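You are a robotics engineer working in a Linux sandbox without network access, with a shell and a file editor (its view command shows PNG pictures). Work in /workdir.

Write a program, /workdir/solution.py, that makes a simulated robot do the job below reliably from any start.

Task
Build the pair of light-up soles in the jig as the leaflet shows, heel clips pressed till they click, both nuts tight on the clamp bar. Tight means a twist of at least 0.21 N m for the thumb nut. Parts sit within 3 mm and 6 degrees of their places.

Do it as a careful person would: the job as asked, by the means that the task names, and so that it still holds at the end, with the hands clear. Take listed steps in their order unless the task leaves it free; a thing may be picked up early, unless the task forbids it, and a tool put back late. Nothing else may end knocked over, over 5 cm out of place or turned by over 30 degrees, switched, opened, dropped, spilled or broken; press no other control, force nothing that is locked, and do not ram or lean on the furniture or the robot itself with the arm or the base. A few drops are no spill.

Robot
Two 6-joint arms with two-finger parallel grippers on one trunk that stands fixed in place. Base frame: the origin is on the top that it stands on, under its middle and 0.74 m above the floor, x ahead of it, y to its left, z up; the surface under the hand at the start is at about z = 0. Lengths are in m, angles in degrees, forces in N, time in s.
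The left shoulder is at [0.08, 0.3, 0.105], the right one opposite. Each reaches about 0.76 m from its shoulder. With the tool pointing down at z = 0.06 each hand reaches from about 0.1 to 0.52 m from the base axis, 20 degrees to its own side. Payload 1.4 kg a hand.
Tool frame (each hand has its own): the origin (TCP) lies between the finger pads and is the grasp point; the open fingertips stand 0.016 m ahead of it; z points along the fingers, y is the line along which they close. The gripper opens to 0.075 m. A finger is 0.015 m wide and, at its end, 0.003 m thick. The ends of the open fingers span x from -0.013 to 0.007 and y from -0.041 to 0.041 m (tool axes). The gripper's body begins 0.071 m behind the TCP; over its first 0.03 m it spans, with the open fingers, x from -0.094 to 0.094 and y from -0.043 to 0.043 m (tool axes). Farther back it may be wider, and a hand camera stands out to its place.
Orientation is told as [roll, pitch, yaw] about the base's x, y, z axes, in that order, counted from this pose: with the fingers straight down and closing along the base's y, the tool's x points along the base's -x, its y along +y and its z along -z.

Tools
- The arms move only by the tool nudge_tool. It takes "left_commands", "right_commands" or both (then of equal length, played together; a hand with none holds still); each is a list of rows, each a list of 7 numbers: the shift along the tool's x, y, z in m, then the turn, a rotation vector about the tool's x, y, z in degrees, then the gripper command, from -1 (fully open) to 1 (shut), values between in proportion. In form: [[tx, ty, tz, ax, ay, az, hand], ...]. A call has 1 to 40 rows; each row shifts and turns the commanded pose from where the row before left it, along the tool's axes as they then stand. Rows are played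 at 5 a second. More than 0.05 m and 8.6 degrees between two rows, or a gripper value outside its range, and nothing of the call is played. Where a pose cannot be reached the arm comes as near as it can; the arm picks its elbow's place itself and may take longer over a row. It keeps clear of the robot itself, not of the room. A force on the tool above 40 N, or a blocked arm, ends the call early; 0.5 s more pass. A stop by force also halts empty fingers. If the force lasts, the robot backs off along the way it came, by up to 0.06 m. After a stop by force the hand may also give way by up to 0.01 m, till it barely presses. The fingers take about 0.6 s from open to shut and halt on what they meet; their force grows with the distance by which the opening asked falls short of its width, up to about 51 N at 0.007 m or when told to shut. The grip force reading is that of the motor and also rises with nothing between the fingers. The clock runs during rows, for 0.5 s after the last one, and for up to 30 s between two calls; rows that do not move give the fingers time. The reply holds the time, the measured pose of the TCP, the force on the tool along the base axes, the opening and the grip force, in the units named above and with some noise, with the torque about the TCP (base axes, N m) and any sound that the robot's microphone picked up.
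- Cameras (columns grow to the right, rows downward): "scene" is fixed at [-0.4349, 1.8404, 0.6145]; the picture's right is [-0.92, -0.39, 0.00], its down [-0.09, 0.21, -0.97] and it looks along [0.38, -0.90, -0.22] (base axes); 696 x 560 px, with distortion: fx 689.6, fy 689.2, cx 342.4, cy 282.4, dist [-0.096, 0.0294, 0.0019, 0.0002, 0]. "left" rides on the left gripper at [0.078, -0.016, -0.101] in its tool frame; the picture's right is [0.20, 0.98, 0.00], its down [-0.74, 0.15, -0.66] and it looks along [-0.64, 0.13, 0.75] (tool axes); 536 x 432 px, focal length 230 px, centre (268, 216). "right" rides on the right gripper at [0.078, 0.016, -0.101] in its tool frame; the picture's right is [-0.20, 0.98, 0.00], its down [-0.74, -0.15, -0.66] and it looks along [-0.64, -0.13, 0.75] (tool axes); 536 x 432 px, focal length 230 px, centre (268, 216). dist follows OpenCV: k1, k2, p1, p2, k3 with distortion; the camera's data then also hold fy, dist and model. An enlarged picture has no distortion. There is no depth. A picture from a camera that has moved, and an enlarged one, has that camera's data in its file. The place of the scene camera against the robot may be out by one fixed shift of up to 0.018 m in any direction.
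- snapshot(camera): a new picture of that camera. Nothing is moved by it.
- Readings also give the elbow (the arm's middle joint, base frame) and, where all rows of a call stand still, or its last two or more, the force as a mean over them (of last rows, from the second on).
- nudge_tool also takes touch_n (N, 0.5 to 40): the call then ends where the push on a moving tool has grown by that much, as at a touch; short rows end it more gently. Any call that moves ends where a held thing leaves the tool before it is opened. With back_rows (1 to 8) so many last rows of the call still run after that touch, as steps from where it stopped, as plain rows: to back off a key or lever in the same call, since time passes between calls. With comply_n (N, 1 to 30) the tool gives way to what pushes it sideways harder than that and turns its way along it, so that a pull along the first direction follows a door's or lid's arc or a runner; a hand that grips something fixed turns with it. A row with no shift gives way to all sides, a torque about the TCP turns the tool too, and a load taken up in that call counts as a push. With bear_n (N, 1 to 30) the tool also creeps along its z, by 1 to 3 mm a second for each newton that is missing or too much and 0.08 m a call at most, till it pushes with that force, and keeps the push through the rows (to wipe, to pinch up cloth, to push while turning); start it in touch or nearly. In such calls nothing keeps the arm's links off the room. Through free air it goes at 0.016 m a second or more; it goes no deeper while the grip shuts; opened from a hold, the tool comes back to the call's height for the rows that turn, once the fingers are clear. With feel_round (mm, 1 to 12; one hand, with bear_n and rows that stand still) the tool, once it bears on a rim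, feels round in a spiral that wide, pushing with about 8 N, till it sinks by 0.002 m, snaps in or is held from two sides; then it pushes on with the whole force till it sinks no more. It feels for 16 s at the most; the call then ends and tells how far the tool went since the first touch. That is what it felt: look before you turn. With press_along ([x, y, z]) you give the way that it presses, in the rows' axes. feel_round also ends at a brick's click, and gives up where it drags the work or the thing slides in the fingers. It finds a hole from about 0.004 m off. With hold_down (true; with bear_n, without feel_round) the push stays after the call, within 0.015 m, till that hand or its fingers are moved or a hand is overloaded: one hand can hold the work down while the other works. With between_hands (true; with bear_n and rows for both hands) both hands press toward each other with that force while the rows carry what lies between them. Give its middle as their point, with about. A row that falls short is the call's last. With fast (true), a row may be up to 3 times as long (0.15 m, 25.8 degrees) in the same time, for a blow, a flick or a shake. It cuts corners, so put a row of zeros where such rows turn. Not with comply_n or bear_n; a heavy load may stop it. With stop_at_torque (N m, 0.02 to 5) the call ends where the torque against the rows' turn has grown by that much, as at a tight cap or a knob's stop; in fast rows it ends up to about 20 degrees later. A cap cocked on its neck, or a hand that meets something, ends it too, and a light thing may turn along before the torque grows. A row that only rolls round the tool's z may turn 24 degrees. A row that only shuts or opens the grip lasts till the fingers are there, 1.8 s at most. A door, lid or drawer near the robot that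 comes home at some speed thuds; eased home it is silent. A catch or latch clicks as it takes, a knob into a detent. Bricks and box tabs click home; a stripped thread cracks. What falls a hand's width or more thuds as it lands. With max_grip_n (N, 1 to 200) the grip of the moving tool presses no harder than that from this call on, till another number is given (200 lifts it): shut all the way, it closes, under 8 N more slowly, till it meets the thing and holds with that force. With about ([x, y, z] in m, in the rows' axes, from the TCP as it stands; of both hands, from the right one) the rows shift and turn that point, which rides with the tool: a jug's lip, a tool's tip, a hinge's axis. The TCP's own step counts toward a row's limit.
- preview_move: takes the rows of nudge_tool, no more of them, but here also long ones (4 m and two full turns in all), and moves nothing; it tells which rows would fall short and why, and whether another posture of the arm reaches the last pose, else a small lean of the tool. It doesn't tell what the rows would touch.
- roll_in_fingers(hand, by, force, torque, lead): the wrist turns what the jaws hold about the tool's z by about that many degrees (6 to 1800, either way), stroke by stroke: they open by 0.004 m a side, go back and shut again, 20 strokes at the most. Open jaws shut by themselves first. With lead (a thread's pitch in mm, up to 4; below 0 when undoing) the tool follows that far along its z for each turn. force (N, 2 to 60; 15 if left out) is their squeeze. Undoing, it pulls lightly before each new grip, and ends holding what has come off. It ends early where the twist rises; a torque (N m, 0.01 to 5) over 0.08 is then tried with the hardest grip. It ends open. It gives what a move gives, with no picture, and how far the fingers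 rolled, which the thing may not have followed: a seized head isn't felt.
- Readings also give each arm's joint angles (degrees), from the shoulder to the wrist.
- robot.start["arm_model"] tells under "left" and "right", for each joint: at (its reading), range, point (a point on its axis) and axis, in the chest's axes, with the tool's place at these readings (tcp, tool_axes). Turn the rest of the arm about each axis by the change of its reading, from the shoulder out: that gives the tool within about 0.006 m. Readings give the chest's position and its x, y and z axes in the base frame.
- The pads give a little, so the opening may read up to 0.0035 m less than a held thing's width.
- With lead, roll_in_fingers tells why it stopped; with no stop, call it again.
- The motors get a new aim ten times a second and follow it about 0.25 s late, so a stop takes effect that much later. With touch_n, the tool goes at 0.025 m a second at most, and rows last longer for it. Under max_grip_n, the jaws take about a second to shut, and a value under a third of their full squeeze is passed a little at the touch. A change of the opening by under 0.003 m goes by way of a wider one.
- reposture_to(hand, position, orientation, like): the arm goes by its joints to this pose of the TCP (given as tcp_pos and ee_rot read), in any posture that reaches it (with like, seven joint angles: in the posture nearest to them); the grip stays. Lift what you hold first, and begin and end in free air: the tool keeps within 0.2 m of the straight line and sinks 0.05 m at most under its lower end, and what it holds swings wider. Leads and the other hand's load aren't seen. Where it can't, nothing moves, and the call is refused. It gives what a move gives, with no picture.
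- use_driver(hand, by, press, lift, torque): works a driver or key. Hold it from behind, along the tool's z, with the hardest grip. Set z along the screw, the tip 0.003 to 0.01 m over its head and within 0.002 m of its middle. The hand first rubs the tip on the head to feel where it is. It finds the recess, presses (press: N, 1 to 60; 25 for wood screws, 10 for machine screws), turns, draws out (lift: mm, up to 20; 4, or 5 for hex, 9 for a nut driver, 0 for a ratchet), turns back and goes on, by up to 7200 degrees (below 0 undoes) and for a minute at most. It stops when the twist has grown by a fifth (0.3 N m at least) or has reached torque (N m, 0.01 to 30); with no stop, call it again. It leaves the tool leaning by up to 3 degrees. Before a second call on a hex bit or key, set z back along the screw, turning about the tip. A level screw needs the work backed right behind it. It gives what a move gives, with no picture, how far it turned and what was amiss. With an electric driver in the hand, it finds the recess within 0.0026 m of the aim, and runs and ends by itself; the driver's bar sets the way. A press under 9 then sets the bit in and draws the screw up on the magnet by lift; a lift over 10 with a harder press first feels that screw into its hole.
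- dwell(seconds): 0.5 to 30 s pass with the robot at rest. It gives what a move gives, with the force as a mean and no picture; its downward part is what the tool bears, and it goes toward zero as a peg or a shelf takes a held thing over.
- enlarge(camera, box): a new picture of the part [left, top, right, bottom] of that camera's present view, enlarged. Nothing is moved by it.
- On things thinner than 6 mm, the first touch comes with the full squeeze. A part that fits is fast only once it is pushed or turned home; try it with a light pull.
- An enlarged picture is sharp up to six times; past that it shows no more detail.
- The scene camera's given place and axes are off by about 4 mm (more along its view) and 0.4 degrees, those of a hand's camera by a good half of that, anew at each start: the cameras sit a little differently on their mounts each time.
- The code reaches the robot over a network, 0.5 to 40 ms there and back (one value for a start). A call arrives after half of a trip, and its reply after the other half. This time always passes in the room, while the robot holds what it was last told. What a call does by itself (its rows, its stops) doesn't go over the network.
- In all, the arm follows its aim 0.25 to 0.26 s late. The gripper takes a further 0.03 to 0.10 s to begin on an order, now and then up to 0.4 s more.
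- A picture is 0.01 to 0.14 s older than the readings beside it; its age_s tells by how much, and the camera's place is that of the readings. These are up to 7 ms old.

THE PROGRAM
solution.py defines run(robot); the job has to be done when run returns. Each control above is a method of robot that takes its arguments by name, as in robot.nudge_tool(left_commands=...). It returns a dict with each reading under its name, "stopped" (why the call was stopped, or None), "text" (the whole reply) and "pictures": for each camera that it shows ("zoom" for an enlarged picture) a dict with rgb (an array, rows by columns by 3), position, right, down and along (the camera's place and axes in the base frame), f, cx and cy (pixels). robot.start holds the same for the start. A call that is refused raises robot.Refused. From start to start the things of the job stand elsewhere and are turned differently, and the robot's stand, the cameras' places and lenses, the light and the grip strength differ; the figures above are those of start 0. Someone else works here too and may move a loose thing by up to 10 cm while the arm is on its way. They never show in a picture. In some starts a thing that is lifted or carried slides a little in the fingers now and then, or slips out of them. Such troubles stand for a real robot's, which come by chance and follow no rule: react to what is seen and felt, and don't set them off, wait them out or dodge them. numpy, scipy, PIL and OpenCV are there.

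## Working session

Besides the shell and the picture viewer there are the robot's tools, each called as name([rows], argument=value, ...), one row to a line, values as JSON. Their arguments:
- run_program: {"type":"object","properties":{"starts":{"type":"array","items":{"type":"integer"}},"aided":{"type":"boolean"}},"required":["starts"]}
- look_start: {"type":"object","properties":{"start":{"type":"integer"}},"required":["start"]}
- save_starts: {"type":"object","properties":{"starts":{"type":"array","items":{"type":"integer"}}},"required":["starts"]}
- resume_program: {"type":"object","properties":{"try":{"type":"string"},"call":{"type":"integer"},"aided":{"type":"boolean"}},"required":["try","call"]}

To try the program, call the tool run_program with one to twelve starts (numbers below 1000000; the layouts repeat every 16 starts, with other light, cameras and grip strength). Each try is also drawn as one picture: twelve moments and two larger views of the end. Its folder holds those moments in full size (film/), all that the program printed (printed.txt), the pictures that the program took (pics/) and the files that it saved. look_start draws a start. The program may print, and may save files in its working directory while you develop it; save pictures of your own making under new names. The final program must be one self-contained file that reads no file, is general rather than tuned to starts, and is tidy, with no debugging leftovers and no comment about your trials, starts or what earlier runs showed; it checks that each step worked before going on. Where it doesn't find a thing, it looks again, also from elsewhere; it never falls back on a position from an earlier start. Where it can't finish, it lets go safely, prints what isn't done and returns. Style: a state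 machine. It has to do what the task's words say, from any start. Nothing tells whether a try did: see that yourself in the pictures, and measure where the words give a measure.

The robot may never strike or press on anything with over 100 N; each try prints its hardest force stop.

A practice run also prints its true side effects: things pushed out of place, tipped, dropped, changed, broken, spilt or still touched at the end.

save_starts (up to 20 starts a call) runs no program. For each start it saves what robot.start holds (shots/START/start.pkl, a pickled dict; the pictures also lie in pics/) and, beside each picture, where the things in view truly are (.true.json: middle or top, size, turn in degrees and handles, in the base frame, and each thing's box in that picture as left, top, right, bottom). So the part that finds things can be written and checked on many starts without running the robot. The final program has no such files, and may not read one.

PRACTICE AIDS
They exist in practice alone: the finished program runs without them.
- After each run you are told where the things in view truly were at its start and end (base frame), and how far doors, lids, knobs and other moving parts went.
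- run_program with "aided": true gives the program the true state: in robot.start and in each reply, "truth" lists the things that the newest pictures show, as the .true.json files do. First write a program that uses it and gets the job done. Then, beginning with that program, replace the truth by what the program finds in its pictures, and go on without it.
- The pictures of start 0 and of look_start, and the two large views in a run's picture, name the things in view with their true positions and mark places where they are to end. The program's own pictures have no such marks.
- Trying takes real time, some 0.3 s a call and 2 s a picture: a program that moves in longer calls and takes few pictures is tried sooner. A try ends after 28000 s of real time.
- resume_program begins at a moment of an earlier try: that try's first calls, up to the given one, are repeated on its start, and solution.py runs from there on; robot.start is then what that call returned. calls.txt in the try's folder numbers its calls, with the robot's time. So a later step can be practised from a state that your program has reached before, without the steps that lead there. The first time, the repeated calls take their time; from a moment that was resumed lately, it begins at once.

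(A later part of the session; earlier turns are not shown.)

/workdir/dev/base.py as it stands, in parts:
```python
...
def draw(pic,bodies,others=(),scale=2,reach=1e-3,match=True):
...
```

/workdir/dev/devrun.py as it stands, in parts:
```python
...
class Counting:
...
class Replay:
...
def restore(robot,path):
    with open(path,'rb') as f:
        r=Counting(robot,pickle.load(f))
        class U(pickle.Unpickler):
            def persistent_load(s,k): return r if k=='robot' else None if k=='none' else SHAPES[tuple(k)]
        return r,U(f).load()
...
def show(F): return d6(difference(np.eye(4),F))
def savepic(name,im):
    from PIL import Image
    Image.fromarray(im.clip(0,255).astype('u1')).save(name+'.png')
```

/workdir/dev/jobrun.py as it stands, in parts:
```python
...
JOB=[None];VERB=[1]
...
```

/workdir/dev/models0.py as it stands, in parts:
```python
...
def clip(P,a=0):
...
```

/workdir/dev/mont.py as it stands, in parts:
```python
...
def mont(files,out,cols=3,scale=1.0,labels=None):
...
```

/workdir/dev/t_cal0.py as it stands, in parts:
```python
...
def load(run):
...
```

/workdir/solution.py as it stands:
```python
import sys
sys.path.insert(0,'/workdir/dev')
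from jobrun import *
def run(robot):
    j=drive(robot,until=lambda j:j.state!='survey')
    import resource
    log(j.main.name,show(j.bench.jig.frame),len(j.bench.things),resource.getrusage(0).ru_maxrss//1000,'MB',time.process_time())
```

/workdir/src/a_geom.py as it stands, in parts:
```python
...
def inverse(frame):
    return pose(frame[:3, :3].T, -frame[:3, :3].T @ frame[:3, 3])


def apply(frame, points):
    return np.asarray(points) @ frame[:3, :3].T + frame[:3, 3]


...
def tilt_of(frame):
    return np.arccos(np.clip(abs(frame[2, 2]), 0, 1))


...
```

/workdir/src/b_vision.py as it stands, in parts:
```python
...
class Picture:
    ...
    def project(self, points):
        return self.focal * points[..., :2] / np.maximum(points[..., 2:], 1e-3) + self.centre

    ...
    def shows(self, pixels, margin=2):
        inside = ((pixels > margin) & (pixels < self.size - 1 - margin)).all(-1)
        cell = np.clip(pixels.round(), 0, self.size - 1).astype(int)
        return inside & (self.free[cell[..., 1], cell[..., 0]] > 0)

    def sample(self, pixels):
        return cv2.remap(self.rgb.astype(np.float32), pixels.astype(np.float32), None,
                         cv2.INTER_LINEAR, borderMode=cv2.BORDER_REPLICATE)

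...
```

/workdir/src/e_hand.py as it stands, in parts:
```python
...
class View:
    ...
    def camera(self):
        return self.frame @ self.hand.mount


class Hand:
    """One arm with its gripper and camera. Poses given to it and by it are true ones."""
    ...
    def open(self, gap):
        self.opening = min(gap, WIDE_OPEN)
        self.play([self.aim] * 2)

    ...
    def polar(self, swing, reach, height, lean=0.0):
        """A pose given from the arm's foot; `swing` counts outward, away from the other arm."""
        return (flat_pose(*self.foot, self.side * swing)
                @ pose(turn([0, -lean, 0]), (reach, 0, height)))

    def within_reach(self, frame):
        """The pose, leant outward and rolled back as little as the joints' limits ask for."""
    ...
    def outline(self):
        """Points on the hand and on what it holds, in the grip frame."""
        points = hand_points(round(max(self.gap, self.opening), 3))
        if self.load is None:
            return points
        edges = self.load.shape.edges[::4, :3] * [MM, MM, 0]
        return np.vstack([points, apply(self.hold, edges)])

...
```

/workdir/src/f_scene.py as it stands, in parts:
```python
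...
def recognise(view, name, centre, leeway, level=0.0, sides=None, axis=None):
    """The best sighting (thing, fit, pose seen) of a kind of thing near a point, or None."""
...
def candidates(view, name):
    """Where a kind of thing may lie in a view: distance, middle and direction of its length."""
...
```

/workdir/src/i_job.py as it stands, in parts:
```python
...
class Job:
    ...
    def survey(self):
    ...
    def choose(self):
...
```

```bash
cd /workdir; cat src/i_job.py; cat dev/base.py dev/devrun.py dev/jobrun.py dev/off.py dev/t_plan.py
```

```text
# ------------------------------------------------------------------------------------- the job

ORDER = ("outsole", "midsole", "light module", "gel pad", "arch shank", "heel clip", "insole",
         "clamp bar", "thumb nut")
STEPS = [(name, side) for name in ORDER for side in ((0,) if name == "clamp bar" else (1, -1))]
ENTRY = {"outsole": 12, "midsole": 8, "light module": 12, "gel pad": 12, "arch shank": 12,
         "heel clip": 8, "insole": 4, "clamp bar": STUD_TOP - POST_TOP, "thumb nut": 15}
NUT_GAP = 43 * MM
SURVEY = ((0.20, 0.22, range(70, -61, -26)), (0.33, 0.12, range(-60, 81, 20)),
          (0.44, 0.15, range(80, -61, -20)))


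class Job:
    """The state machine. Each state is a method that returns the name of the next one."""

    def __init__(self, robot):
        self.robot, self.hands = robot, [Hand(robot, name) for name in HANDS]
        self.bench = self.main = self.planner = self.move = None
        self.built, self.state, self.busy = {}, "survey", None

    @property
    def step(self):
        return next((step for step in STEPS if step not in self.built), None)

    def seat_of(self, name, side):
        """What a part rests on, and the part's pose on it."""
        jig = self.bench.jig
        if name == "outsole":
            return jig, flat_pose(0, side * SLOT * MM, (PLATE_TOP + 0.3) * MM)
        if name == "clamp bar":
            return jig, flat_pose(STUD[0] * MM, 0, POST_TOP * MM, np.pi / 2)
        if name == "thumb nut":
            return jig, flat_pose(STUD[0] * MM, side * STUD[1] * MM, BAR_TOP * MM)
        if name == "midsole":
            return self.built["outsole", side], flat_pose(0, 0, 3.2 * MM)
        if name in POCKETS:
            place = (POCKETS[name][0], -0.5 * side, MIDSOLE_TOP - 12)
        else:
            place = (0, 0, MIDSOLE_TOP) if name == "insole" else (-67, 0, MIDSOLE_TOP - 7.3)
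        return self.built["midsole", side], pose(None, np.array(place) * MM)

    # ------------------------------------------------------------------------------- moving about

    def park(self, hand):
        goal = hand.within_reach(hand.polar(60 * DEG, 0.2, 0.15))
        self.go(hand, goal) if self.bench else hand.travel(goal)

    def use(self, hand):
        """Gets the other hand out of the way."""
        if self.busy not in (None, hand):
            self.park(self.busy)
        self.busy = hand

    def go(self, hand, goal):
        """Takes the lowest way to a pose that keeps hand and load clear of everything."""
        chart, routes = self.bench.heights(without=hand.load), []
        for height in np.array([45, 65, 85, 110]) * MM:
            start, end = hand.raised(hand.frame, height), hand.raised(goal, height)
            for route in ([start, end], [start, hand.drawn_in(start), hand.drawn_in(end), end]):
                routes.append((self.bench.headroom(chart, hand.swept(route)), route))
            if max(room for room, _ in routes) > 15 * MM:
                break
        route = max(routes, key=lambda entry: min(entry[0], 15 * MM))[1]
        hand.travel(*route, goal)

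    # ------------------------------------------------------------------------------------ looking

    def look(self, hand, points):
        view = hand.view()
        hand.enlarge(view, points)
        return view

    def gauge_load(self, view):
        """Measures how the part sits in the fingers."""
        hand, fits = view.hand, []
        to_camera = inverse(hand.mount)
        body = [(hand.load.shape, to_camera @ hand.hold)]
        for slid in (0, 4, -4, 8, -8):
            fits.append(fit_edges(view.pictures, body, to_camera,
                                  [5 * MM, 1 * MM, 2 * MM, 1 * DEG, 4 * DEG, 2 * DEG], 3 * MM,
                                  start=[slid * MM, 0, 0, 0, 0, 0]))
            if fits[-1].support > 0.85:
                break
        fit = max(fits, key=lambda fit: fit.support)
        if fit.support < 0.5:
            raise Trouble(f"the {hand.load.name} does not sit right in the fingers")
        hand.hold = hand.mount @ fit.frame @ hand.hold

    def gauge(self, view, thing, doubt, reach, start=None):
        """Fits the jig or a part in it, minding what hides it; gives the fit and the pose seen."""
        hand, to_camera = view.hand, inverse(view.camera)
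        start = to_camera @ (thing.frame if start is None else start)
        others = [(other.shape, to_camera @ other.frame) for other in self.bench.things
                  if other not in (thing, hand.load) and other.distance(thing.frame[:3, 3]) < 0.2]
        if hand.load:
            others.append((hand.load.shape, inverse(hand.mount) @ hand.hold))
        fit = fit_edges(view.pictures, [(thing.shape, start)], start,
                        np.array(doubt) * ([MM] * 3 + [DEG] * 3), reach, others)
        return fit, view.camera @ fit.frame

    def restack(self):
        for thing in self.built.values():
            thing.frame = thing.base.frame @ thing.seat

    def gauge_jig(self, view):
        """Measures where the jig stands as seen from here."""
        jig = self.bench.jig
        fit, frame = self.gauge(view, jig, [3, 3, 1.5, 0.4, 0.4, 0.6], 5 * MM)
        if fit.support < 0.6:
            raise Trouble("the jig does not look as it should")
        seen = inverse(view.frame) @ frame
        view.hand.calibration.learn(view.joints, seen, fit.spread, 0.0, jig)
        jig.frame = view.frame @ seen
        self.restack()

    def gauge_part(self, view, thing):
        """Measures where a built-in part lies within its play."""
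        fit, frame = self.gauge(view, thing, [1.5, 1.5, 0.4, 0.2, 0.2, 1.5], 3 * MM)
        if fit.support < 0.6:
            raise Trouble(f"the {thing.name} in the jig does not look as it should")
        seat = inverse(thing.base.frame) @ frame
        thing.seat = flat_pose(*seat[:2, 3], thing.seat[2, 3], yaw_of(seat))
        self.restack()
        thing.frame = frame

    def spot(self, view, thing):
        """Measures a loose part anew where it is expected. Tells whether it is there."""
        fit, seen = measure(view, thing, 5 * MM)
        if fit.support < 0.85:
            level = level_of(thing.name, thing.frame)
            second = recognise(view, thing.name, thing.frame[:2, 3], 15 * MM, level, (thing.side,))
            if second and second[1].support > fit.support:
                _, fit, seen = second
        if fit.support < 0.65:
            return False
        take_in(view, thing, fit, seen)
        view.hand.calibration.forget(thing)
        return True

    # ------------------------------------------------------------------------------------- states

    def survey(self):
        for hand in self.hands:
            self.park(hand)
        views, found = {}, {}
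        for hand in self.hands:
            views[hand] = []
            for reach, height, swings in SURVEY:
                for swing in swings:
                    hand.travel(hand.within_reach(hand.polar(swing * DEG, reach, height)), pace=40 * MM)
                    views[hand].append(hand.view())
            hand.travel(hand.drawn_in(hand.frame))
            self.park(hand)
            hand.find_mount(views[hand])
            found[hand] = [thing for name, repeats in SIGHTINGS.items()
                           for thing in find_all(views[hand], name, repeats)]
            for thing in found[hand]:
                if thing.lies_level:
                    thing.frame = hand.calibration.place(thing, thing.frame[2, 3])
            for landmark in list(hand.calibration.landmarks):
                if landmark.name != "jig":
                    hand.calibration.forget(landmark)
        jigs = [(thing.distance(hand.foot), i) for i, hand in enumerate(self.hands)
                for thing in found[hand] if thing.name == "jig"]
        if not jigs:
            raise Trouble("the jig is nowhere to be seen")
        self.main, helper = self.hands[min(jigs)[1]], self.hands[1 - min(jigs)[1]]
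        join_worlds(helper, found[helper], found[self.main])
        things = []
        sightings = [(thing.merit - thing.distance(hand.foot), thing)
                     for hand in self.hands for thing in found[hand]]
        for _, thing in sorted(sightings, key=lambda sighting: -sighting[0]):
            kin = [other for other in things if other.name == thing.name]
            if len(kin) < COUNTS[thing.name] and all(
                    other.distance(thing.frame[:3, 3]) > 25 * MM for other in kin):
                things.append(thing)
        self.bench = Bench(things, sum(views.values(), []))
        self.planner = Planner(self.bench, [self.main, helper], self.main)
        return "choose"

    def choose(self):
        if self.step is None:
            return "finish"
        name, side = self.step
        base, seat = self.seat_of(name, side)
        place = base.frame @ seat
        loose = [thing for thing in self.bench.things
                 if thing.name == name and thing.base is None and thing.side in (0, side)]
        self.move = self.planner.plan(min(loose, key=lambda thing: thing.distance(place[:3, 3])), place)
        self.move.base, self.move.seat = base, inverse(base.frame) @ self.move.goal
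        return "approach"

    def approach(self):
        hand, thing, grasp = self.move.hand, self.move.thing, self.move.grasp
        self.use(hand)
        hand.opening, expected = self.move.gap, thing.frame
        self.go(hand, hand.within_reach(thing.frame @ grasp.frame @ flat_pose(0, 0, 45 * MM)))
        if not self.spot(self.look(hand, thing.corners()), thing):
            raise Trouble(f"the {thing.name} is not where it was")
        shift = difference(expected, thing.frame)
        turned = wrap(shift[5], SYMMETRY.get(thing.name, 2 * np.pi))
        thing.frame = moved(thing.frame, [0, 0, 0, 0, 0, turned - shift[5]])
        return "grip" if np.linalg.norm(shift[:3]) < 10 * MM and abs(turned) < 10 * DEG else "choose"

    def grip(self):
        hand, thing, grasp = self.move.hand, self.move.thing, self.move.grasp
        goal = off_bench(thing.frame @ grasp.frame)
        hand.slide(goal @ Planner.BACK_OFF)
        hand.settle(goal @ Planner.BACK_OFF, 1 * MM, 2 * MM, tries=3)
        hand.slide(goal, pace=6 * MM)
        hand.settle(goal, 1 * MM, 0.8 * MM, tries=4)
        if thing.name == "insole" and not level_of(thing.name, thing.frame):
            hand.press(2)
        if hand.frame[2, 3] > goal[2, 3] + 3 * MM:
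            raise Trouble(f"the fingers did not get down beside the {thing.name}")
        hand.shut()
        if not grasp.width - 7 * MM < hand.gap < grasp.width + 5 * MM or hand.gap < 0.5 * MM:
            raise Trouble(f"the fingers missed the {thing.name}")
        hand.load, hand.hold = thing, inverse(hand.frame) @ thing.frame
        hand.hold[1, 3] = inverse(grasp.frame)[1, 3]
        hand.slide(goal @ Planner.BACK_OFF, pace=8 * MM, rest=0)
        return "fit" if self.move.final else "ferry"

    def ferry(self):
        hand, thing = self.move.hand, self.move.thing
        goal = self.move.goal @ self.move.grasp.frame
        self.go(hand, goal @ Planner.BACK_OFF)
        hand.slide(shifted(goal, 3 * MM * UP), pace=6 * MM)
        hand.press(3)
        thing.frame = hand.frame @ hand.hold
        hand.release(self.move.gap)
        hand.slide(goal @ Planner.BACK_OFF)
        thing.frame = flat_pose(*thing.frame[:2, 3], 0, yaw_of(thing.frame))
        return "choose"

    def over_seat(self, height):
        """The pose of the hand that holds its load at a height over the seat."""
        return shifted(self.move.base.frame @ self.move.seat, height * UP) @ inverse(self.main.hold)

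    def take_aim(self):
        """Measures the load and its seat in one view."""
        hand, base = self.main, self.move.base
        view = self.look(hand, np.vstack([hand.load.corners(base.frame @ self.move.seat),
                                          hand.load.corners(hand.frame @ hand.hold)]))
        self.gauge_load(view)
        self.gauge_jig(view)
        if base.name == "midsole":
            self.gauge_part(view, base)

    def fit(self):
        hand, entry = self.main, ENTRY[self.move.thing.name] * MM
        self.go(hand, hand.within_reach(self.over_seat(entry + 25 * MM)))
        self.take_aim()
        hand.slide(hand.within_reach(self.over_seat(entry + 5 * MM)), pace=6 * MM, rest=2)
        self.take_aim()
        return "insert"

    def insert(self):
        """Sets the part down on its seat; if it lands on the rim, looks and tries again."""
        hand, thing = self.main, self.move.thing
        entry, drift = ENTRY[thing.name] * MM, np.zeros(3)
        for _ in range(8):
            start = shifted(self.over_seat(entry + 2 * MM), -drift)
            hand.settle(start, 0.4 * MM, 1.2 * MM, 0.3 * DEG)
            start = hand.frame
            hand.press(4)
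            if thing.name == "thumb nut":
                hand.play([hand.aim @ flat_pose(0, 0, 0, -k * 6 * DEG) for k in (1, 2, 3, 2, 1, 0)], bear_n=4)
            miss = difference(self.over_seat(entry), hand.frame)
            if miss[2] < -2.5 * MM or (thing.name == "insole" and np.linalg.norm(miss[:2]) < 1.2 * MM):
                return {"heel clip": "snap", "thumb nut": "screw"}.get(thing.name, "let_go")
            drift = 0.6 * difference(start, hand.frame)[:3] * [1, 1, 0]
            self.take_aim()
            hand.play([shifted(hand.aim, 3 * MM * UP), shifted(hand.aim, 6 * MM * UP)])
        raise Trouble(f"the {thing.name} does not go in")

    def snap(self):
        hand = self.main
        for force in (8, 14, 20, 26):
            hand.press(force)
            if hand.heard("click"):
                break
        return "let_go"

    def screw(self):
        """Runs the nut down its stud, stroke by stroke, and tightens it."""
        hand, thing = self.main, self.move.thing
        thing.frame = self.move.base.frame @ self.move.seat
        centre = thing.frame[:3, 3] + 8 * MM * UP
        yaws = hand.facing + np.arange(130, -131, -5) * DEG
        yaws = yaws[hand.calibration.room(np.array([flat_pose(*centre, yaw) for yaw in yaws])) > 1.5 * DEG]
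        yaws = max(np.split(yaws, np.flatnonzero(np.diff(yaws) < -6 * DEG) + 1), key=len)
        log('yaws',yaws[[0,-1]]/DEG)
        hand.release(NUT_GAP)
        for _ in range(24):
            hand.roll_to(yaws[0], centre, 18 * DEG, fast=True)
            hand.settle(flat_pose(*centre, yaws[0]), 1.5 * MM, 1.5 * MM, 1.5 * DEG, tries=2)
            hand.shut(14)
            if hand.roll_to(yaws[-1], centre, 14 * DEG, fast=True, stop_at_torque=0.12):
                hand.play([hand.aim]*3,max_grip_n=200)
                for k in range(30):
                    hand.play([hand.aim@flat_pose(0,0,0,-1.5*DEG)],rest=1,max_grip_n=200)
                    if hand.twist>0.9 or hand.heard('crack'): break
                hand.open(NUT_GAP)
                break
            hand.open(NUT_GAP)
        hand.slide(hand.within_reach(shifted(hand.frame, 40 * MM * UP)), rest=2)
        return "check"

    def let_go(self):
        hand, thing = self.main, self.move.thing
        hand.press(7)
        above = self.over_seat(45 * MM)
        thing.frame = self.move.base.frame @ self.move.seat
        hand.release(hand.gap + 9 * MM)
        hand.slide(hand.within_reach(above), rest=2)
        return "check"

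    def check(self):
        hand, thing, base, seat = self.main, self.move.thing, self.move.base, self.move.seat
        view = self.look(hand, thing.corners())
        self.gauge_jig(view)
        if base.name == "midsole":
            self.gauge_part(view, base)
        thing.frame = base.frame @ seat
        fit, frame = self.gauge(view, thing, [2, 2, 4, 4, 4, 3], 3 * MM)
        thing.base, thing.seat = base, seat
        self.built[self.step] = thing
        self.gauge_part(view, thing)
        return "choose"

    def finish(self):
        return None
import sys,pickle,os
sys.path.insert(0,'/workdir/dev')
for _f in sorted(os.listdir('/workdir/src')):
    if _f.endswith('.py') and _f[0] in os.environ.get('PARTS','abcdefghij'): exec(compile(open('/workdir/src/'+_f).read(),'/workdir/src/'+_f,'exec'))
from mont import mont
from kin import Arm as KArm, cam_pose, pose_of, IDX
np.set_printoptions(precision=3,suppress=True,linewidth=170)
def loadlog(r): return pickle.load(open(f'/workdir/runs/{r}/log.pkl','rb'))
def draw(pic,bodies,others=(),scale=2,reach=1e-3,match=True):
    im=pic.rgb.astype('f4');im[pic.free==0]*=0.6;im[pic.free==0,2]+=40
    im=cv2.resize(im.clip(0,255).astype('u1'),None,fx=scale,fy=scale,interpolation=cv2.INTER_CUBIC)
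    e=visible_edges(bodies,others);p=pic.project(e[:,:3]);ok=pic.shows(p,4);e=e[ok];p=p[ok]
    if len(e)==0: return im
    f,a,s=pic.match_edges(e,reach)
    for q,ss in zip(p,s):
        c=tuple(int(round(v*16)) for v in (q+.5)*scale-.5)
        cv2.circle(im,c,14,(0,255,0) if ss>.15 else (255,0,0),-1,cv2.LINE_AA,4)
    return im
"""dev harness: counts calls, logs to file, checkpoints"""
import sys,os,pickle,time
sys.path.insert(0,'/workdir/dev')
import base
from base import *
LOG=None
def log(*a):
    global LOG
    if LOG is None: LOG=open('log.txt','a',buffering=1)
    print(*a,file=LOG)
def _pack(r):
    r=dict(r)
    if r.get('pictures'): r['pictures']={k:dict(v,rgb=cv2.imencode('.png',np.asarray(v['rgb'],'u1'),[cv2.IMWRITE_PNG_COMPRESSION,1])[1]) for k,v in r['pictures'].items()}
    return r
def _unpack(r):
    r=dict(r)
    if r.get('pictures'): r['pictures']={k:dict(v,rgb=cv2.imdecode(v['rgb'],1)) for k,v in r['pictures'].items()}
    return r
class Counting:
    def __init__(s,robot,n=0):
        s.r=robot;s.n=n;s.start=robot.start;s.truth=None;s.Refused=robot.Refused;s.t=0
        s.f=None if isinstance(robot,Replay) else open('trace.pkl','wb')
        if s.f: pickle.dump((n,'start',{},_pack(robot.start)),s.f)
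    def __getattr__(s,k):
        f=getattr(s.r,k)
        def call(**kw):
            r=f(**kw);s.n+=1;s.t=r.get('time_s',s.t)
            if s.f: pickle.dump((s.n,k,kw,_pack(r)),s.f);s.f.flush()
            if r.get('truth') is not None: s.truth=r['truth']
            return r
        return call
def trace(run):
    out={}
    with open(f'/workdir/runs/{run}/trace.pkl','rb') as f:
        while True:
            try: e=pickle.load(f)
            except Exception: return out
            out[e[0]]=e[1:]
class EndOfTrace(BaseException): pass
class Replay:
    class Refused(Exception): pass
    def __init__(s,run,n=None,stop=10**9):
        s.tr=trace(run);s.n=min(s.tr) if n is None else n;s.start=_unpack(s.tr[s.n][2]);s.stop=stop
    def __getattr__(s,k):
        if k.startswith('__'): raise AttributeError(k)
        def call(**kw):
            s.n+=1
            if s.n not in s.tr or s.tr[s.n][0]!=k or s.n>s.stop: raise EndOfTrace(f'{s.n} wanted {k}')
            return _unpack(s.tr[s.n][2])
        return call
def save(robot,obj,name):
    class P(pickle.Pickler):
        def persistent_id(s,o):
            if o is robot: return 'robot'
            if isinstance(o,Shape):
                for k,v in SHAPES.items():
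                    if v is o: return k
            if isinstance(o,np.ndarray) and o.ndim==3 and o.shape[2]==3 and o.shape[0]>300: return 'none'
    with open(f'ck_{name}.pkl','wb') as f:
        pickle.dump(robot.n,f);P(f).dump(obj)

def restore(robot,path):
    with open(path,'rb') as f:
        r=Counting(robot,pickle.load(f))
        class U(pickle.Unpickler):
            def persistent_load(s,k): return r if k=='robot' else None if k=='none' else SHAPES[tuple(k)]
        return r,U(f).load()
def mm(v): return (np.asarray(v)*1e3).round(1)
def d6(d): return np.r_[d[:3]*1e3,d[3:]/DEG].round(2)
def show(F): return d6(difference(np.eye(4),F))
def savepic(name,im):
    from PIL import Image
    Image.fromarray(im.clip(0,255).astype('u1')).save(name+'.png')
from devrun import *
import traceback
def wrapf(obj,name,after):
    f=getattr(obj,name)
    def g(*a,**k):
        r=f(*a,**k);after(r,*a,**k);return r
    setattr(obj,name,g)
JOB=[None];VERB=[1]
def extra(r): return (r['stopped'] or '')+' '.join(l for l in r['text'].split('\n') if not l.startswith(('left_','right_','time_s','chest','left joints','right joints')))[:260]
def relof(h):
    j=JOB[0];m=j.move
    if m is not None and h.load is not None and m.final: return 'rel '+str(show(inverse(m.base.frame@m.seat)@h.frame@h.hold))
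    return 'at '+str(show(h.frame))
def p_play(r,h,aims,rest=0,**o):
    e=extra(r)
    if o or e: log(f'   [{h.robot.n}] {h.name[0]} {o}',relof(h),'F',h.force,'T',h.twist,'gap',mm(h.gap),e)
wrapf(Hand,'play',p_play)
wrapf(Hand,'settle',lambda r,h,f,*a,**k: VERB[0] and log(f'   [{h.robot.n}] settled',d6(difference(f,h.frame))))
FITS=[];LAST=[None]
def p_fit(r,pics,bodies,pivot,doubt,reach,others=(),start=None):
    FITS.append(r);r.change=r.frame@inverse(pivot);LAST[0]=r.all=(pics,bodies,others,r)
wrapf(base,'fit_edges',p_fit)
def pic(tag):
    pics,bodies,others,r=LAST[0]
    ims=[draw(p,[(s,r.change@f) for s,f in bodies],others,scale=1.5) for p in pics]
    savepic(f'v{JOB[0].robot.n:04d}_{tag}',np.hstack([cv2.resize(i,(804,648)) for i in ims]))
def p_g(tag):
    def f(r,j,view,*a,**k):
        if FITS:
            b=max(FITS,key=lambda x:x.support)
            if VERB[0]: log(f'   [{j.robot.n}] {tag} n={len(FITS)} sup {b.support:.2f} seen {b.seen:.0f} step',d6(b.step),(relof(view.hand) if tag=='jig' and view.hand.load else ''))
            LAST[0]=b.all
            if b.support<.75 or VERB[0]>1: pic(tag)
        FITS.clear()
    return f
def p_gauge(r,j,view,thing,doubt,*a,**k):
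    b=r[0];log(f'   [{j.robot.n}] gauge {thing.name} z{doubt[2]} sup {b.support:.2f} seen {b.seen:.0f} step',d6(b.step))
    if b.support<.75 or VERB[0]>1: pic(thing.name.split()[-1]+str(doubt[2]))
    FITS.clear()
wrapf(Job,'gauge',p_gauge)
wrapf(Job,'take_aim',lambda r,j:log('        ->',relof(j.main)))
for n,t in(('gauge_load','load'),('spot','spot')):
    if hasattr(Job,n): wrapf(Job,n,p_g(t))
wrapf(Job,'look',lambda *a,**k:FITS.clear())
def drive(robot,ck=None,until=lambda j:False):
    if ck: robot,job=restore(robot,ck if ck[0]=='/' else '/workdir/runs/'+ck)
    else: robot=Counting(robot);job=Job(robot)
    JOB[0]=job
    if job.bench: job.bench.jig.frame[:3,:3]=nearest_rotation(job.bench.jig.frame[:3,:3])
    while job.state and not until(job):
        m=job.move
        log(f'== {job.state} {job.step}',(f'{m.hand.name} {"final" if m.final else show(m.goal)[[0,1,5]]} thing {show(m.thing.frame)} grasp {show(m.grasp.frame)} gap {mm(m.gap)}' if job.state=='approach' else ''))
        t0=time.time()
        try:
            job.state=job.advance() if hasattr(job,'advance') else getattr(job,job.state)()
        except Exception as e:
            log(traceback.format_exc());print('FAILED',job.state,job.step,e)
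            if LAST[0]: pic('fail')
            break
        if job.state: save(robot,job,f'{robot.n}_{job.state}')
    return job

def offline(run,ck,**k):
    """replays a run's trace from a checkpoint, in tmp/off"""
    os.makedirs('/workdir/tmp/off',exist_ok=True);os.chdir('/workdir/tmp/off');os.system('rm -f *')
    try: return drive(Replay(run,int(ck.split('_')[0])),f'{run}/ck_{ck}.pkl',**k)
    except EndOfTrace as e: print('end of trace',e);return JOB[0]

base.log=log;base.show=show;base.savepic=savepic
from jobrun import *
VERB[0]=2
offline(sys.argv[1],sys.argv[2],until=lambda j:j.robot.n>=int(sys.argv[3]))
print(open('log.txt').read()[-3000:]);print([f for f in sorted(os.listdir('.')) if f[0]=='v'])
from t_cal0 import *
from t_survey import Fake
import json
def seats(name,side,J):
    return J@{'outsole':flat_pose(0,side*SLOT*MM,.012),'midsole':flat_pose(0,side*SLOT*MM,.015),'insole':flat_pose(0,side*SLOT*MM,.035),'heel clip':flat_pose(-.067,side*SLOT*MM,.030),
      'light module':flat_pose(-.055,side*SLOT*MM,.023),'arch shank':flat_pose(-.013,side*SLOT*MM,.023),'gel pad':flat_pose(.04,side*SLOT*MM,.023),'clamp bar':flat_pose(.035,0,.04,np.pi/2),'thumb nut':flat_pose(.035,side*.122,.066)}[name]
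ORDER=['outsole','midsole','light module','gel pad','arch shank','heel clip','insole','clamp bar','thumb nut']
def simulate(bench,hands,main):
    P=Planner(bench,hands,main);out=[]
    for name in ORDER:
        for k,th in enumerate([t for t in bench.things if t.name==name]):
            seat=seats(name,th.side or (1,-1)[k%2],bench.jig.frame);s=name[:3]+':'
            for hop in range(4):
                try: m=P.plan(th,seat)
                except Trouble as e: s+=f' FAIL({e} {th.frame[:2,3]})';break
                lean=tilt_of(m.grasp.frame)/DEG
                s+=m.hand.name[0]+(f'{lean:.0f}' if lean>1 else '')+('' if m.final else f'>({m.goal[0,3]:.2f},{m.goal[1,3]:.2f},{yaw_of(m.goal)/DEG:.0f})')+(f'g{(m.gap-m.grasp.width)*1e3:.0f}' if m.gap-m.grasp.width<.014 else '')
                th.frame=m.goal
                if m.final: break
            out.append(s)
    return ' '.join(out)
if __name__=='__main__':
  ims=[]
  for run in sys.argv[1:]:
    hands,views,truth=pickle.load(open(f'/workdir/tmp/views_{run}.pkl','rb'));t0=time.time()
    for n,h in hands.items():
        h.calibration.anchor=np.eye(4)
        for name in ('heel clip','gel pad','light module','arch shank','thumb nut'): h.T+=find_all(views[n],name)
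    jy=[t for h in hands.values() for t in h.T if t.name=='jig'][0].frame[1,3]
    main,helper=(hands['left'],hands['right']) if jy>0 else (hands['right'],hands['left'])
    join_worlds(helper,helper.T,main.T);print(show(helper.calibration.anchor))
    T=main.T+[t for t in helper.T if not any(u.name==t.name and u.distance(t.frame[:3,3])<.03 for u in main.T)]
    B=Bench(T,views['left']+views['right']);print(len(T),time.time()-t0)
    ims.append(cv2.applyColorMap((B.heights()[::-1,::-1]/.15*255).clip(0,255).astype('u1'),cv2.COLORMAP_JET)[...,::-1].copy())
    print(run,simulate(B,[main,helper],main),time.time()-t0)
  mont(ims,f'/workdir/tmp/{"ab"[len(ims)%2]}.png',2,1)
```

```bash
cd /workdir; ls runs | tail -30; ls runs/022_start35; ls shots/35 shots/35/pics; cat > dev/t_miss.py <<'E'
from jobrun import *
import json,glob
for run in sys.argv[1:]:
    R=Replay(run);ck=sorted(glob.glob(f'/workdir/runs/{run}/ck_*choose.pkl'))[0]
    r,job=restore(R,ck)
    have={}
    for t in job.bench.things: have.setdefault(t.name,[]).append(t)
    print(run,job.main.name,show(job.bench.jig.frame)[[0,1,5]],{n:[show(t.frame)[[0,1,5]] for t in have.get(n,[])] for n in COUNTS if len(have.get(n,[]))<COUNTS[n]}, 'lowmerit',[(t.name,round(t.merit,2)) for t in job.bench.things if t.merit<.85],'notlevel',[t.name for t in job.bench.things if not t.lies_level])
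E
python dev/t_miss.py 022_start{33,34,35,36,37,38,39,40}
```

```text
007_start7
008_start0
008_start11
008_start14
008_start5
008_start6
008_start9
009_start0
010_start0
011_start0
012_start0
013_start0
013_start6
013_start9
014_start0
015_start0
016_start0
017_start0
018_start0
019_start0
020_start0
021_start0
022_start33
022_start34
022_start35
022_start36
022_start37
022_start38
022_start39
022_start40
calls.txt
ck_94_choose.pkl
film
film.png
log.txt
pics
printed.txt
solution.py
trace.pkl
shots/35:
pics
start.pkl

shots/35/pics:
000_left.json
000_left.png
000_left.true.json
000_right.json
000_right.png
000_right.true.json
000_scene.json
000_scene.png
000_scene.true.json
022_start33 left [276.58 250.7   -0.14] {} lowmerit [('light module', np.float64(0.85)), ('insole', np.float64(0.8))] notlevel []
022_start34 left [286.   246.26   0.02] {} lowmerit [] notlevel []
022_start35 right [ 266.78 -150.59   -0.36] {'insole': [array([ 190.05, -577.1 ,   15.01])]} lowmerit [('arch shank', np.float64(0.77)), ('outsole', np.float64(0.84))] notlevel []
022_start36 right [ 285.1  -145.36    0.23] {'outsole': [array([259.12,  58.09,  -2.72])]} lowmerit [('light module', np.float64(0.71))] notlevel []
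022_start37 left [290.79 253.39   0.01] {} lowmerit [('insole', np.float64(0.74)), ('insole', np.float64(0.76)), ('light module', np.float64(0.82)), ('heel clip', np.float64(0.8))] notlevel []
022_start38 left [294.04 247.51  -0.28] {'outsole': [array([227.89,  43.07,  -0.74])]} lowmerit [] notlevel []
022_start39 right [ 279.95 -152.6    -0.72] {} lowmerit [('light module', np.float64(0.82)), ('arch shank', np.float64(0.72))] notlevel ['clamp bar']
022_start40 right [ 281.33 -154.64   -0.38] {} lowmerit [('light module', np.float64(0.84)), ('outsole', np.float64(0.72))] notlevel []
```

```bash
cd /workdir; cat > dev/t_sv.py <<'E'
"""replay survey offline, keep views"""
from jobrun import *
import json
def views_of(run):
    os.makedirs('/workdir/tmp/off',exist_ok=True);os.chdir('/workdir/tmp/off')
    R=Counting(Replay(run));job=Job(R);JOB[0]=job
    V=[]
    o=Hand.view
    def v(h):
        w=o(h);V.append(w);return w
    Hand.view=v
    job.survey()
    Hand.view=o
    return job,V
def topview(V,x0=0.05,x1=.75,y0=-.85,y1=.85,cell=.0012):
    X,Y=np.meshgrid(np.arange(x1,x0,-cell),np.arange(y1,y0,-cell),indexing='ij');G=np.dstack([X,Y,0*X])
    out=np.zeros(X.shape+(3,),'u1');best=np.full(X.shape,9.)
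    for v in V:
        p=v.pictures[0];q=apply(inverse(v.camera),G);px=p.project(q).clip(-99,9000)
        ok=p.shows(px,1)&(q[...,2]>.03);d=np.linalg.norm(G[...,:2]-v.camera[:2,3],axis=2)/v.camera[2,3]
        m=ok&(d<best);out[m]=p.sample(px)[m];best[m]=d[m]
    return out,lambda P:np.c_[(y1-P[:,1])/cell,(x1-P[:,0])/cell]
if __name__=='__main__':
  for run in sys.argv[1:]:
    job,V=views_of(run)
    im,to=topview(V)
    for t in job.bench.things:
        P=apply(t.frame,np.c_[t.shape.outline,0*t.shape.outline[:,0]]*MM)
        cv2.polylines(im,[to(P).round().astype('i4')],True,(255,255,0),1)
    savepic(f'/workdir/tmp/top_{run}',im)
    print(run,len(job.bench.things))
E
(python dev/t_sv.py 022_start35 022_start38 & python dev/t_sv.py 022_start36; wait)
```

```text
022_start36 17
022_start35 17
022_start38 17
```

View /workdir/tmp/top_022_start35.png

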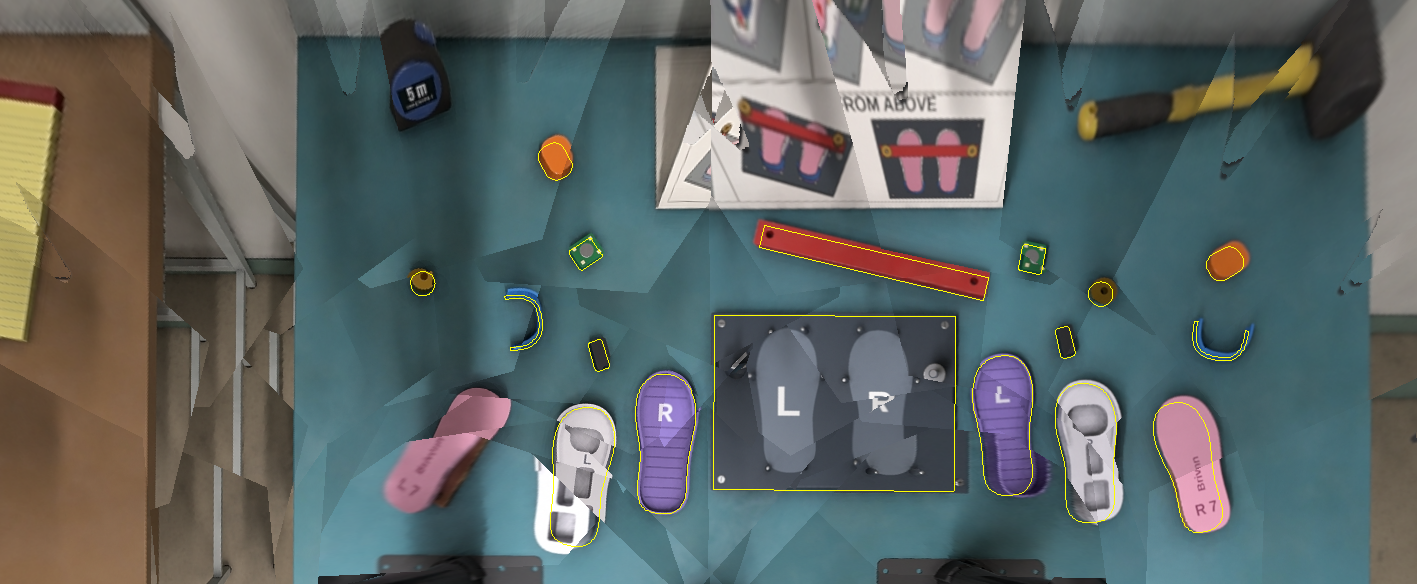

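View /workdir/tmp/top_022_start36.png

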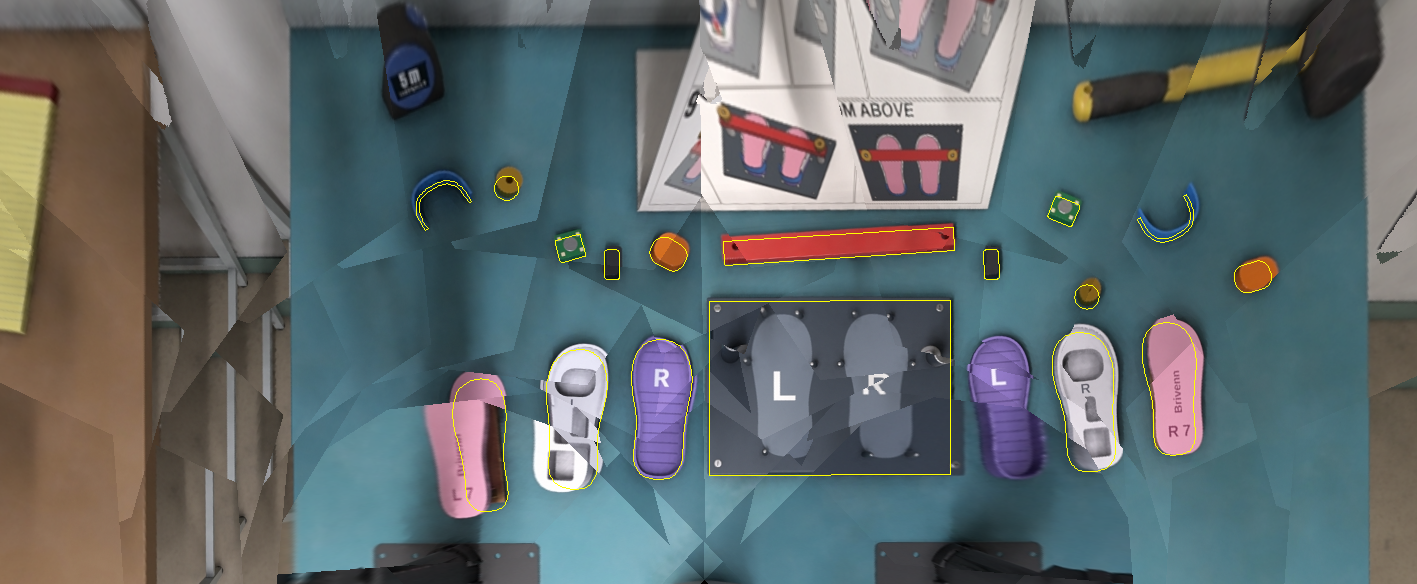

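View /workdir/tmp/top_022_start38.png

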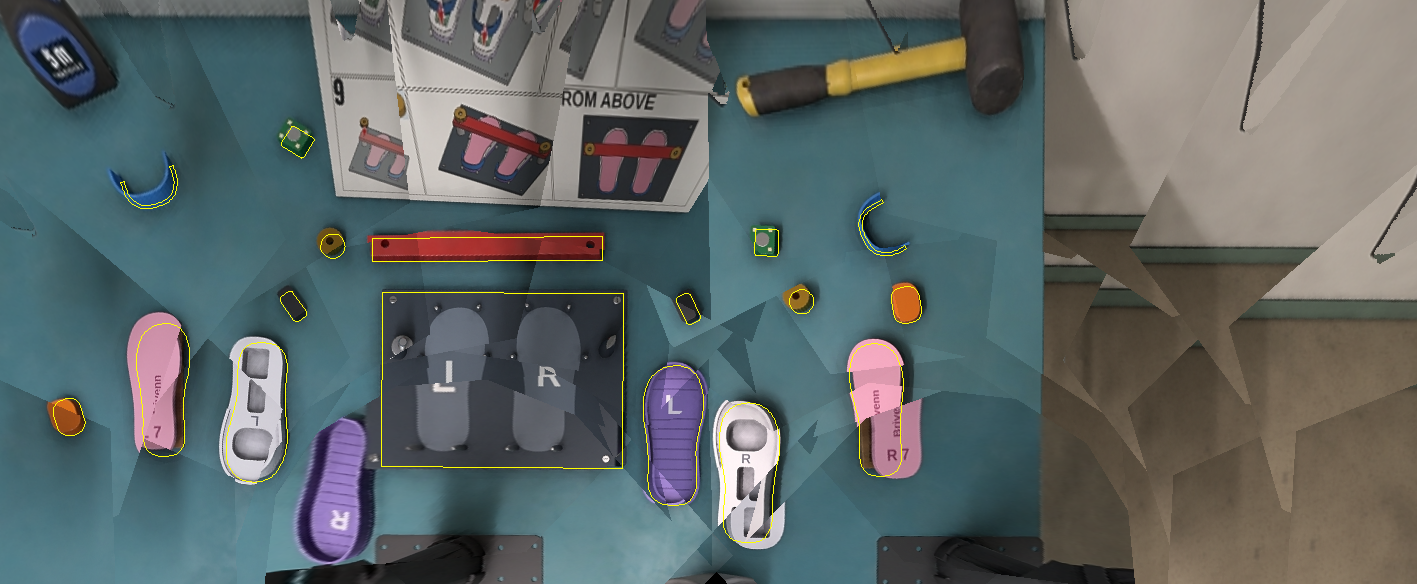

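```bash
cd /workdir; cat > dev/t_sv2.py <<'E'
from t_sv import *
run,name,x,y=sys.argv[1],sys.argv[2],float(sys.argv[3]),float(sys.argv[4])
job,V=views_of(run)
ims=[]
for i,v in enumerate(V):
    for d,c,ax in candidates(v,name):
        if np.linalg.norm(c-[x,y])<.08:
            FITS.clear()
            r=recognise(v,name,c,max(10*MM,SHAPES[name,1].radius/2),STAND_TOP*(name=='insole'),axis=ax)
            print(i,v.hand.name,round(d,3),c,ax and round(ax/DEG),bool(r),[round(f.support,2) for f in FITS])
            if FITS:
                pics,bodies,others,b=max(FITS,key=lambda f:f.support).all
                ims.append(draw(pics[0],[(s,b.change@f) for s,f in bodies],others,scale=1))
            else: ims.append(v.pictures[0].rgb)
mont(ims[:9],f'/workdir/tmp/m_{run}.png',3,1)
E
(python dev/t_sv2.py 022_start35 insole .21 .31 & python dev/t_sv2.py 022_start36 outsole .26 -.36 > tmp/o1; wait; cat tmp/o1;python dev/t_sv2.py 022_start38 outsole .16 .45)
```

```text
3 left 0.326 [0.253 0.285] None False []
43 right 0.308 [0.215 0.297] 144 False [np.float64(0.7), np.float64(0.69), np.float64(0.35), np.float64(0.62), np.float64(0.52), np.float64(0.34)]
21 left 0.359 [ 0.236 -0.353] None False [np.float64(0.69), np.float64(0.7), np.float64(0.48), np.float64(0.44), np.float64(0.61), np.float64(0.64), np.float64(0.5), np.float64(0.5)]
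24 right 0.367 [ 0.308 -0.358] None False []Traceback (most recent call last):
  File "/workdir/dev/t_sv2.py", line 15, in <module>
    mont(ims[:9],f'/workdir/tmp/m_{run}.png',3,1)
    ~~~~^^^^^^^^^^^^^^^^^^^^^^^^^^^^^^^^^^^^^^^^^
  File "/workdir/dev/mont.py", line 6, in mont
    w=max(i.width for i in ims);h=max(i.height for i in ims)
ValueError: max() iterable argument is empty
```

```bash
cd /workdir; cat > dev/t_sv3.py <<'E'
from t_sv import *
job,V=views_of(sys.argv[1])
for v in V[:21]: print(show(v.frame),mm(v.camera[:3,3]-v.hand.foot))
ims=[]
for v in V[:6]+V[8:11]:
    p=v.pictures[0];im=p.rgb.copy();im[p.free==0]//=2;ims.append(im)
mont(ims,'/workdir/tmp/a.png',3,.8)
E
python dev/t_sv3.py 022_start38
```

```text
[137.   500.86 225.88  16.07 -26.47  67.53] [ 45.7  82.1 290.5]
[221.05 447.7  227.81   9.29 -29.01  41.79] [ 79.6  54.9 291.1]
[266.46 362.25 227.52   2.57 -29.67  16.2 ] [ 92.5  14.8 291. ]
[270.92 264.96 228.83  -3.91 -29.26  -9.19] [ 87.8 -28.2 292.6]
[233.11 174.21 227.16 -10.19 -28.03 -34.74] [ 65.3 -66.  291.1]
[164.28 111.03 226.9  -16.3  -25.96 -60.14] [ 33.1 -88.4 291. ]
[228.34   2.14 119.42  -4.27  -5.55 -60.77] [ 112.9 -227.6  225.6]
[323.32  75.51 118.35  -3.93  -6.11 -40.6 ] [ 187.5 -176.2  224.2]
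[381.35 178.11 120.22  -3.05  -6.55 -20.77] [ 233.9 -101.8  226.1]
[404.32 295.15 122.17  -1.72  -7.15  -0.94] [254.8 -15.9 227.7]
[383.88 413.89 121.47  -0.68  -7.56  19.02] [243.2  73.3 226.8]
[326.73 517.16 122.32   0.71  -7.84  39.1 ] [204.7 151.1 227.4]
[234.98 595.41 121.34   1.67  -7.39  58.92] [139.3 213.3 227.3]
[125.7  639.32 119.53   2.94  -7.52  79.02] [ 60.  249.8 225.4]
[143.31 749.12 153.71  13.14 -18.75  78.1 ] [ 74.8 336.8 234.7]
[294.21 691.43 152.03   8.89 -20.06  58.19] [187.  289.5 233.5]
[413.04 590.48 154.72   5.25 -20.94  38.48] [273.7 210.6 235.8]
[489.39 451.85 154.09   1.74 -21.31  18.68] [327.4 103.5 234.9]
[516.61 295.7  153.14  -1.65 -21.43  -1.09] [343.9 -15.4 233.4]
[486.72 141.29 154.8   -5.24 -20.67 -21.  ] [ 317.3 -130.6  235.6]
[406.81   4.54 156.22  -8.68 -20.14 -40.92] [ 253.1 -231.5  236.4]
```

View /workdir/tmp/a.png

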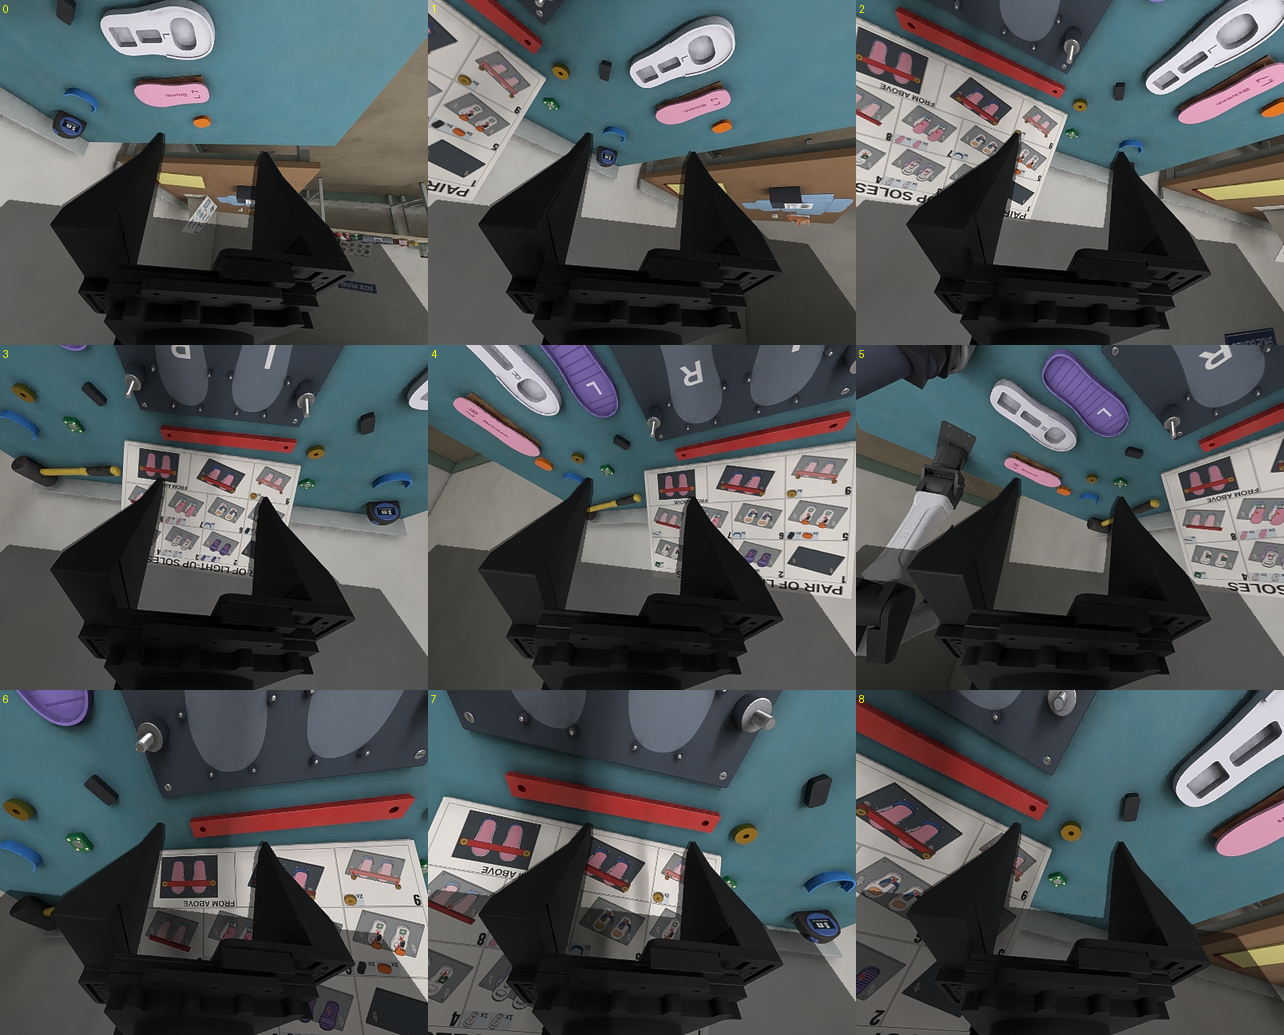

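```bash
cd /workdir; cat > dev/t_lean.py <<'E'
from jobrun import *
R=Replay('022_start38');h=Hand(R,'left')
r,job=restore(R,'/workdir/runs/022_start38/ck_94_choose.pkl')
for hh in (h,job.hands[0]):
  print('reach',np.arange(.08,.5,.04))
  for z in (.08,.09,.10,.12,.14,.17,.2):
    row=[]
    for reach in np.arange(.08,.5,.04):
        try: row.append(round(tilt_of(hh.within_reach(hh.polar(0,reach,z)))/DEG))
        except Trouble: row.append(-1)
    print(z,row)
print(h.linkage.limits/DEG,h.foot)
E
python dev/t_lean.py; grep -n "SURVEY" -A2 runs/01[0-9]_start*/solution.py | head; git log 2>/dev/null | head
```

```text
reach [0.08 0.12 0.16 0.2  0.24 0.28 0.32 0.36 0.4  0.44 0.48]
0.08 [0, 0, 0, 0, 0, 0, 0, 0, 4, 8, 14]
0.09 [6, 0, 0, 0, 0, 0, 0, 0, 4, 10, 14]
0.1 [18, 0, 0, 0, 0, 0, 0, 2, 6, 10, 16]
0.12 [34, 8, 0, 0, 0, 0, 2, 6, 10, 14, 18]
0.14 [-1, 18, 8, 4, 4, 4, 6, 10, 12, 16, 22]
0.17 [-1, 28, 18, 14, 12, 12, 12, 14, 18, 20, 26]
0.2 [-1, 38, 28, 22, 18, 18, 18, 20, 22, 26, 30]
reach [0.08 0.12 0.16 0.2  0.24 0.28 0.32 0.36 0.4  0.44 0.48]
0.08 [0, 0, 0, 0, 0, 0, 0, 0, 2, 6, 12]
0.09 [0, 0, 0, 0, 0, 0, 0, 0, 4, 8, 14]
0.1 [6, 0, 0, 0, 0, 0, 0, 0, 4, 10, 14]
0.12 [24, 2, 0, 0, 0, 0, 0, 4, 8, 12, 18]
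0.14 [34, 12, 4, 2, 2, 2, 4, 8, 10, 16, 20]
0.17 [-1, 24, 14, 10, 8, 10, 10, 12, 16, 20, 24]
0.2 [-1, 34, 24, 18, 16, 16, 16, 18, 20, 24, 28]
[[-148.  173.]
 [ -88.  118.]
 [   2.  175.]
 [ -88.   88.]
 [   2.  178.]
 [-118.  118.]] [0.06 0.3  0.  ]
```

```bash
cd /workdir; cat dev/layouts.py | head -20; python - <<'E'
import json,glob
for s in range(36):
    T={}
    for f in glob.glob(f'/workdir/shots/{s}/pics/*.true.json'):
        d=json.load(open(f))
        for t in (d if isinstance(d,list) else d.get('things',d.get('truth',[]))): T[t.get('name')]=t
    j=[v for k,v in T.items() if 'jig' in k]
    print(s,[(x.get('middle') or x.get('top'),x.get('turn')) for x in j] if s else j)
E
```

```text
import json,sys,numpy as np,cv2
col={'lilac outsole':(160,100,220),'white midsole':(255,255,255),'light module':(0,200,0),'arch shank':(120,120,120),'gel pad':(255,140,0),'pink insole':(255,160,200),'clamp bar':(255,0,0),'heel clip':(60,120,255),'thumb nut':(200,180,0)}
S=300
W=np.zeros((4*240,4*520,3),np.uint8)
for s in range(16):
    t=json.load(open(f'shots/{s}/pics/000_scene.true.json'))['things']
    im=np.zeros((240,520,3),np.uint8)+30
    P=lambda x,y:(int(260-y*S),int(230-x*S))
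    for y in(.3,-.3): cv2.circle(im,P(.06,y),10,(200,200,200),1); cv2.circle(im,P(.06,y),int(.55*S),(70,70,70),1)
    for x in t:
        a=np.radians(x['yaw']);R=np.array([[np.cos(a),-np.sin(a)],[np.sin(a),np.cos(a)]])
        c=np.array([[1,1],[1,-1],[-1,-1],[-1,1]])*np.array(x['size'][:2])/2
        p=c@R.T+x['centre'][:2]
        cv2.polylines(im,[np.array([P(*q) for q in p])],True,col[x['name']],1)
    cv2.putText(im,str(s),(5,20),0,.6,(255,255,255))
    W[(s//4)*240:(s//4+1)*240,(s%4)*520:(s%4+1)*520]=im
    print(s,[ (x['centre'][:2],x['yaw']) for x in t if x['name'] in('lilac outsole','clamp bar')], json.load(open(f'shots/{s}/pics/000_scene.json'))['position'])
cv2.imwrite('tmp/a.png',W[...,::-1])
0 []
1 []
2 []
3 []
4 []
5 []
6 []
7 []
8 []
9 []
10 []
11 []
12 []
13 []
14 []
15 []
16 []
17 []
18 []
19 []
20 []
21 []
22 []
23 []
24 []
25 []
26 []
27 []
28 []
29 []
30 []
31 []
32 []
33 []
34 []
35 []
```

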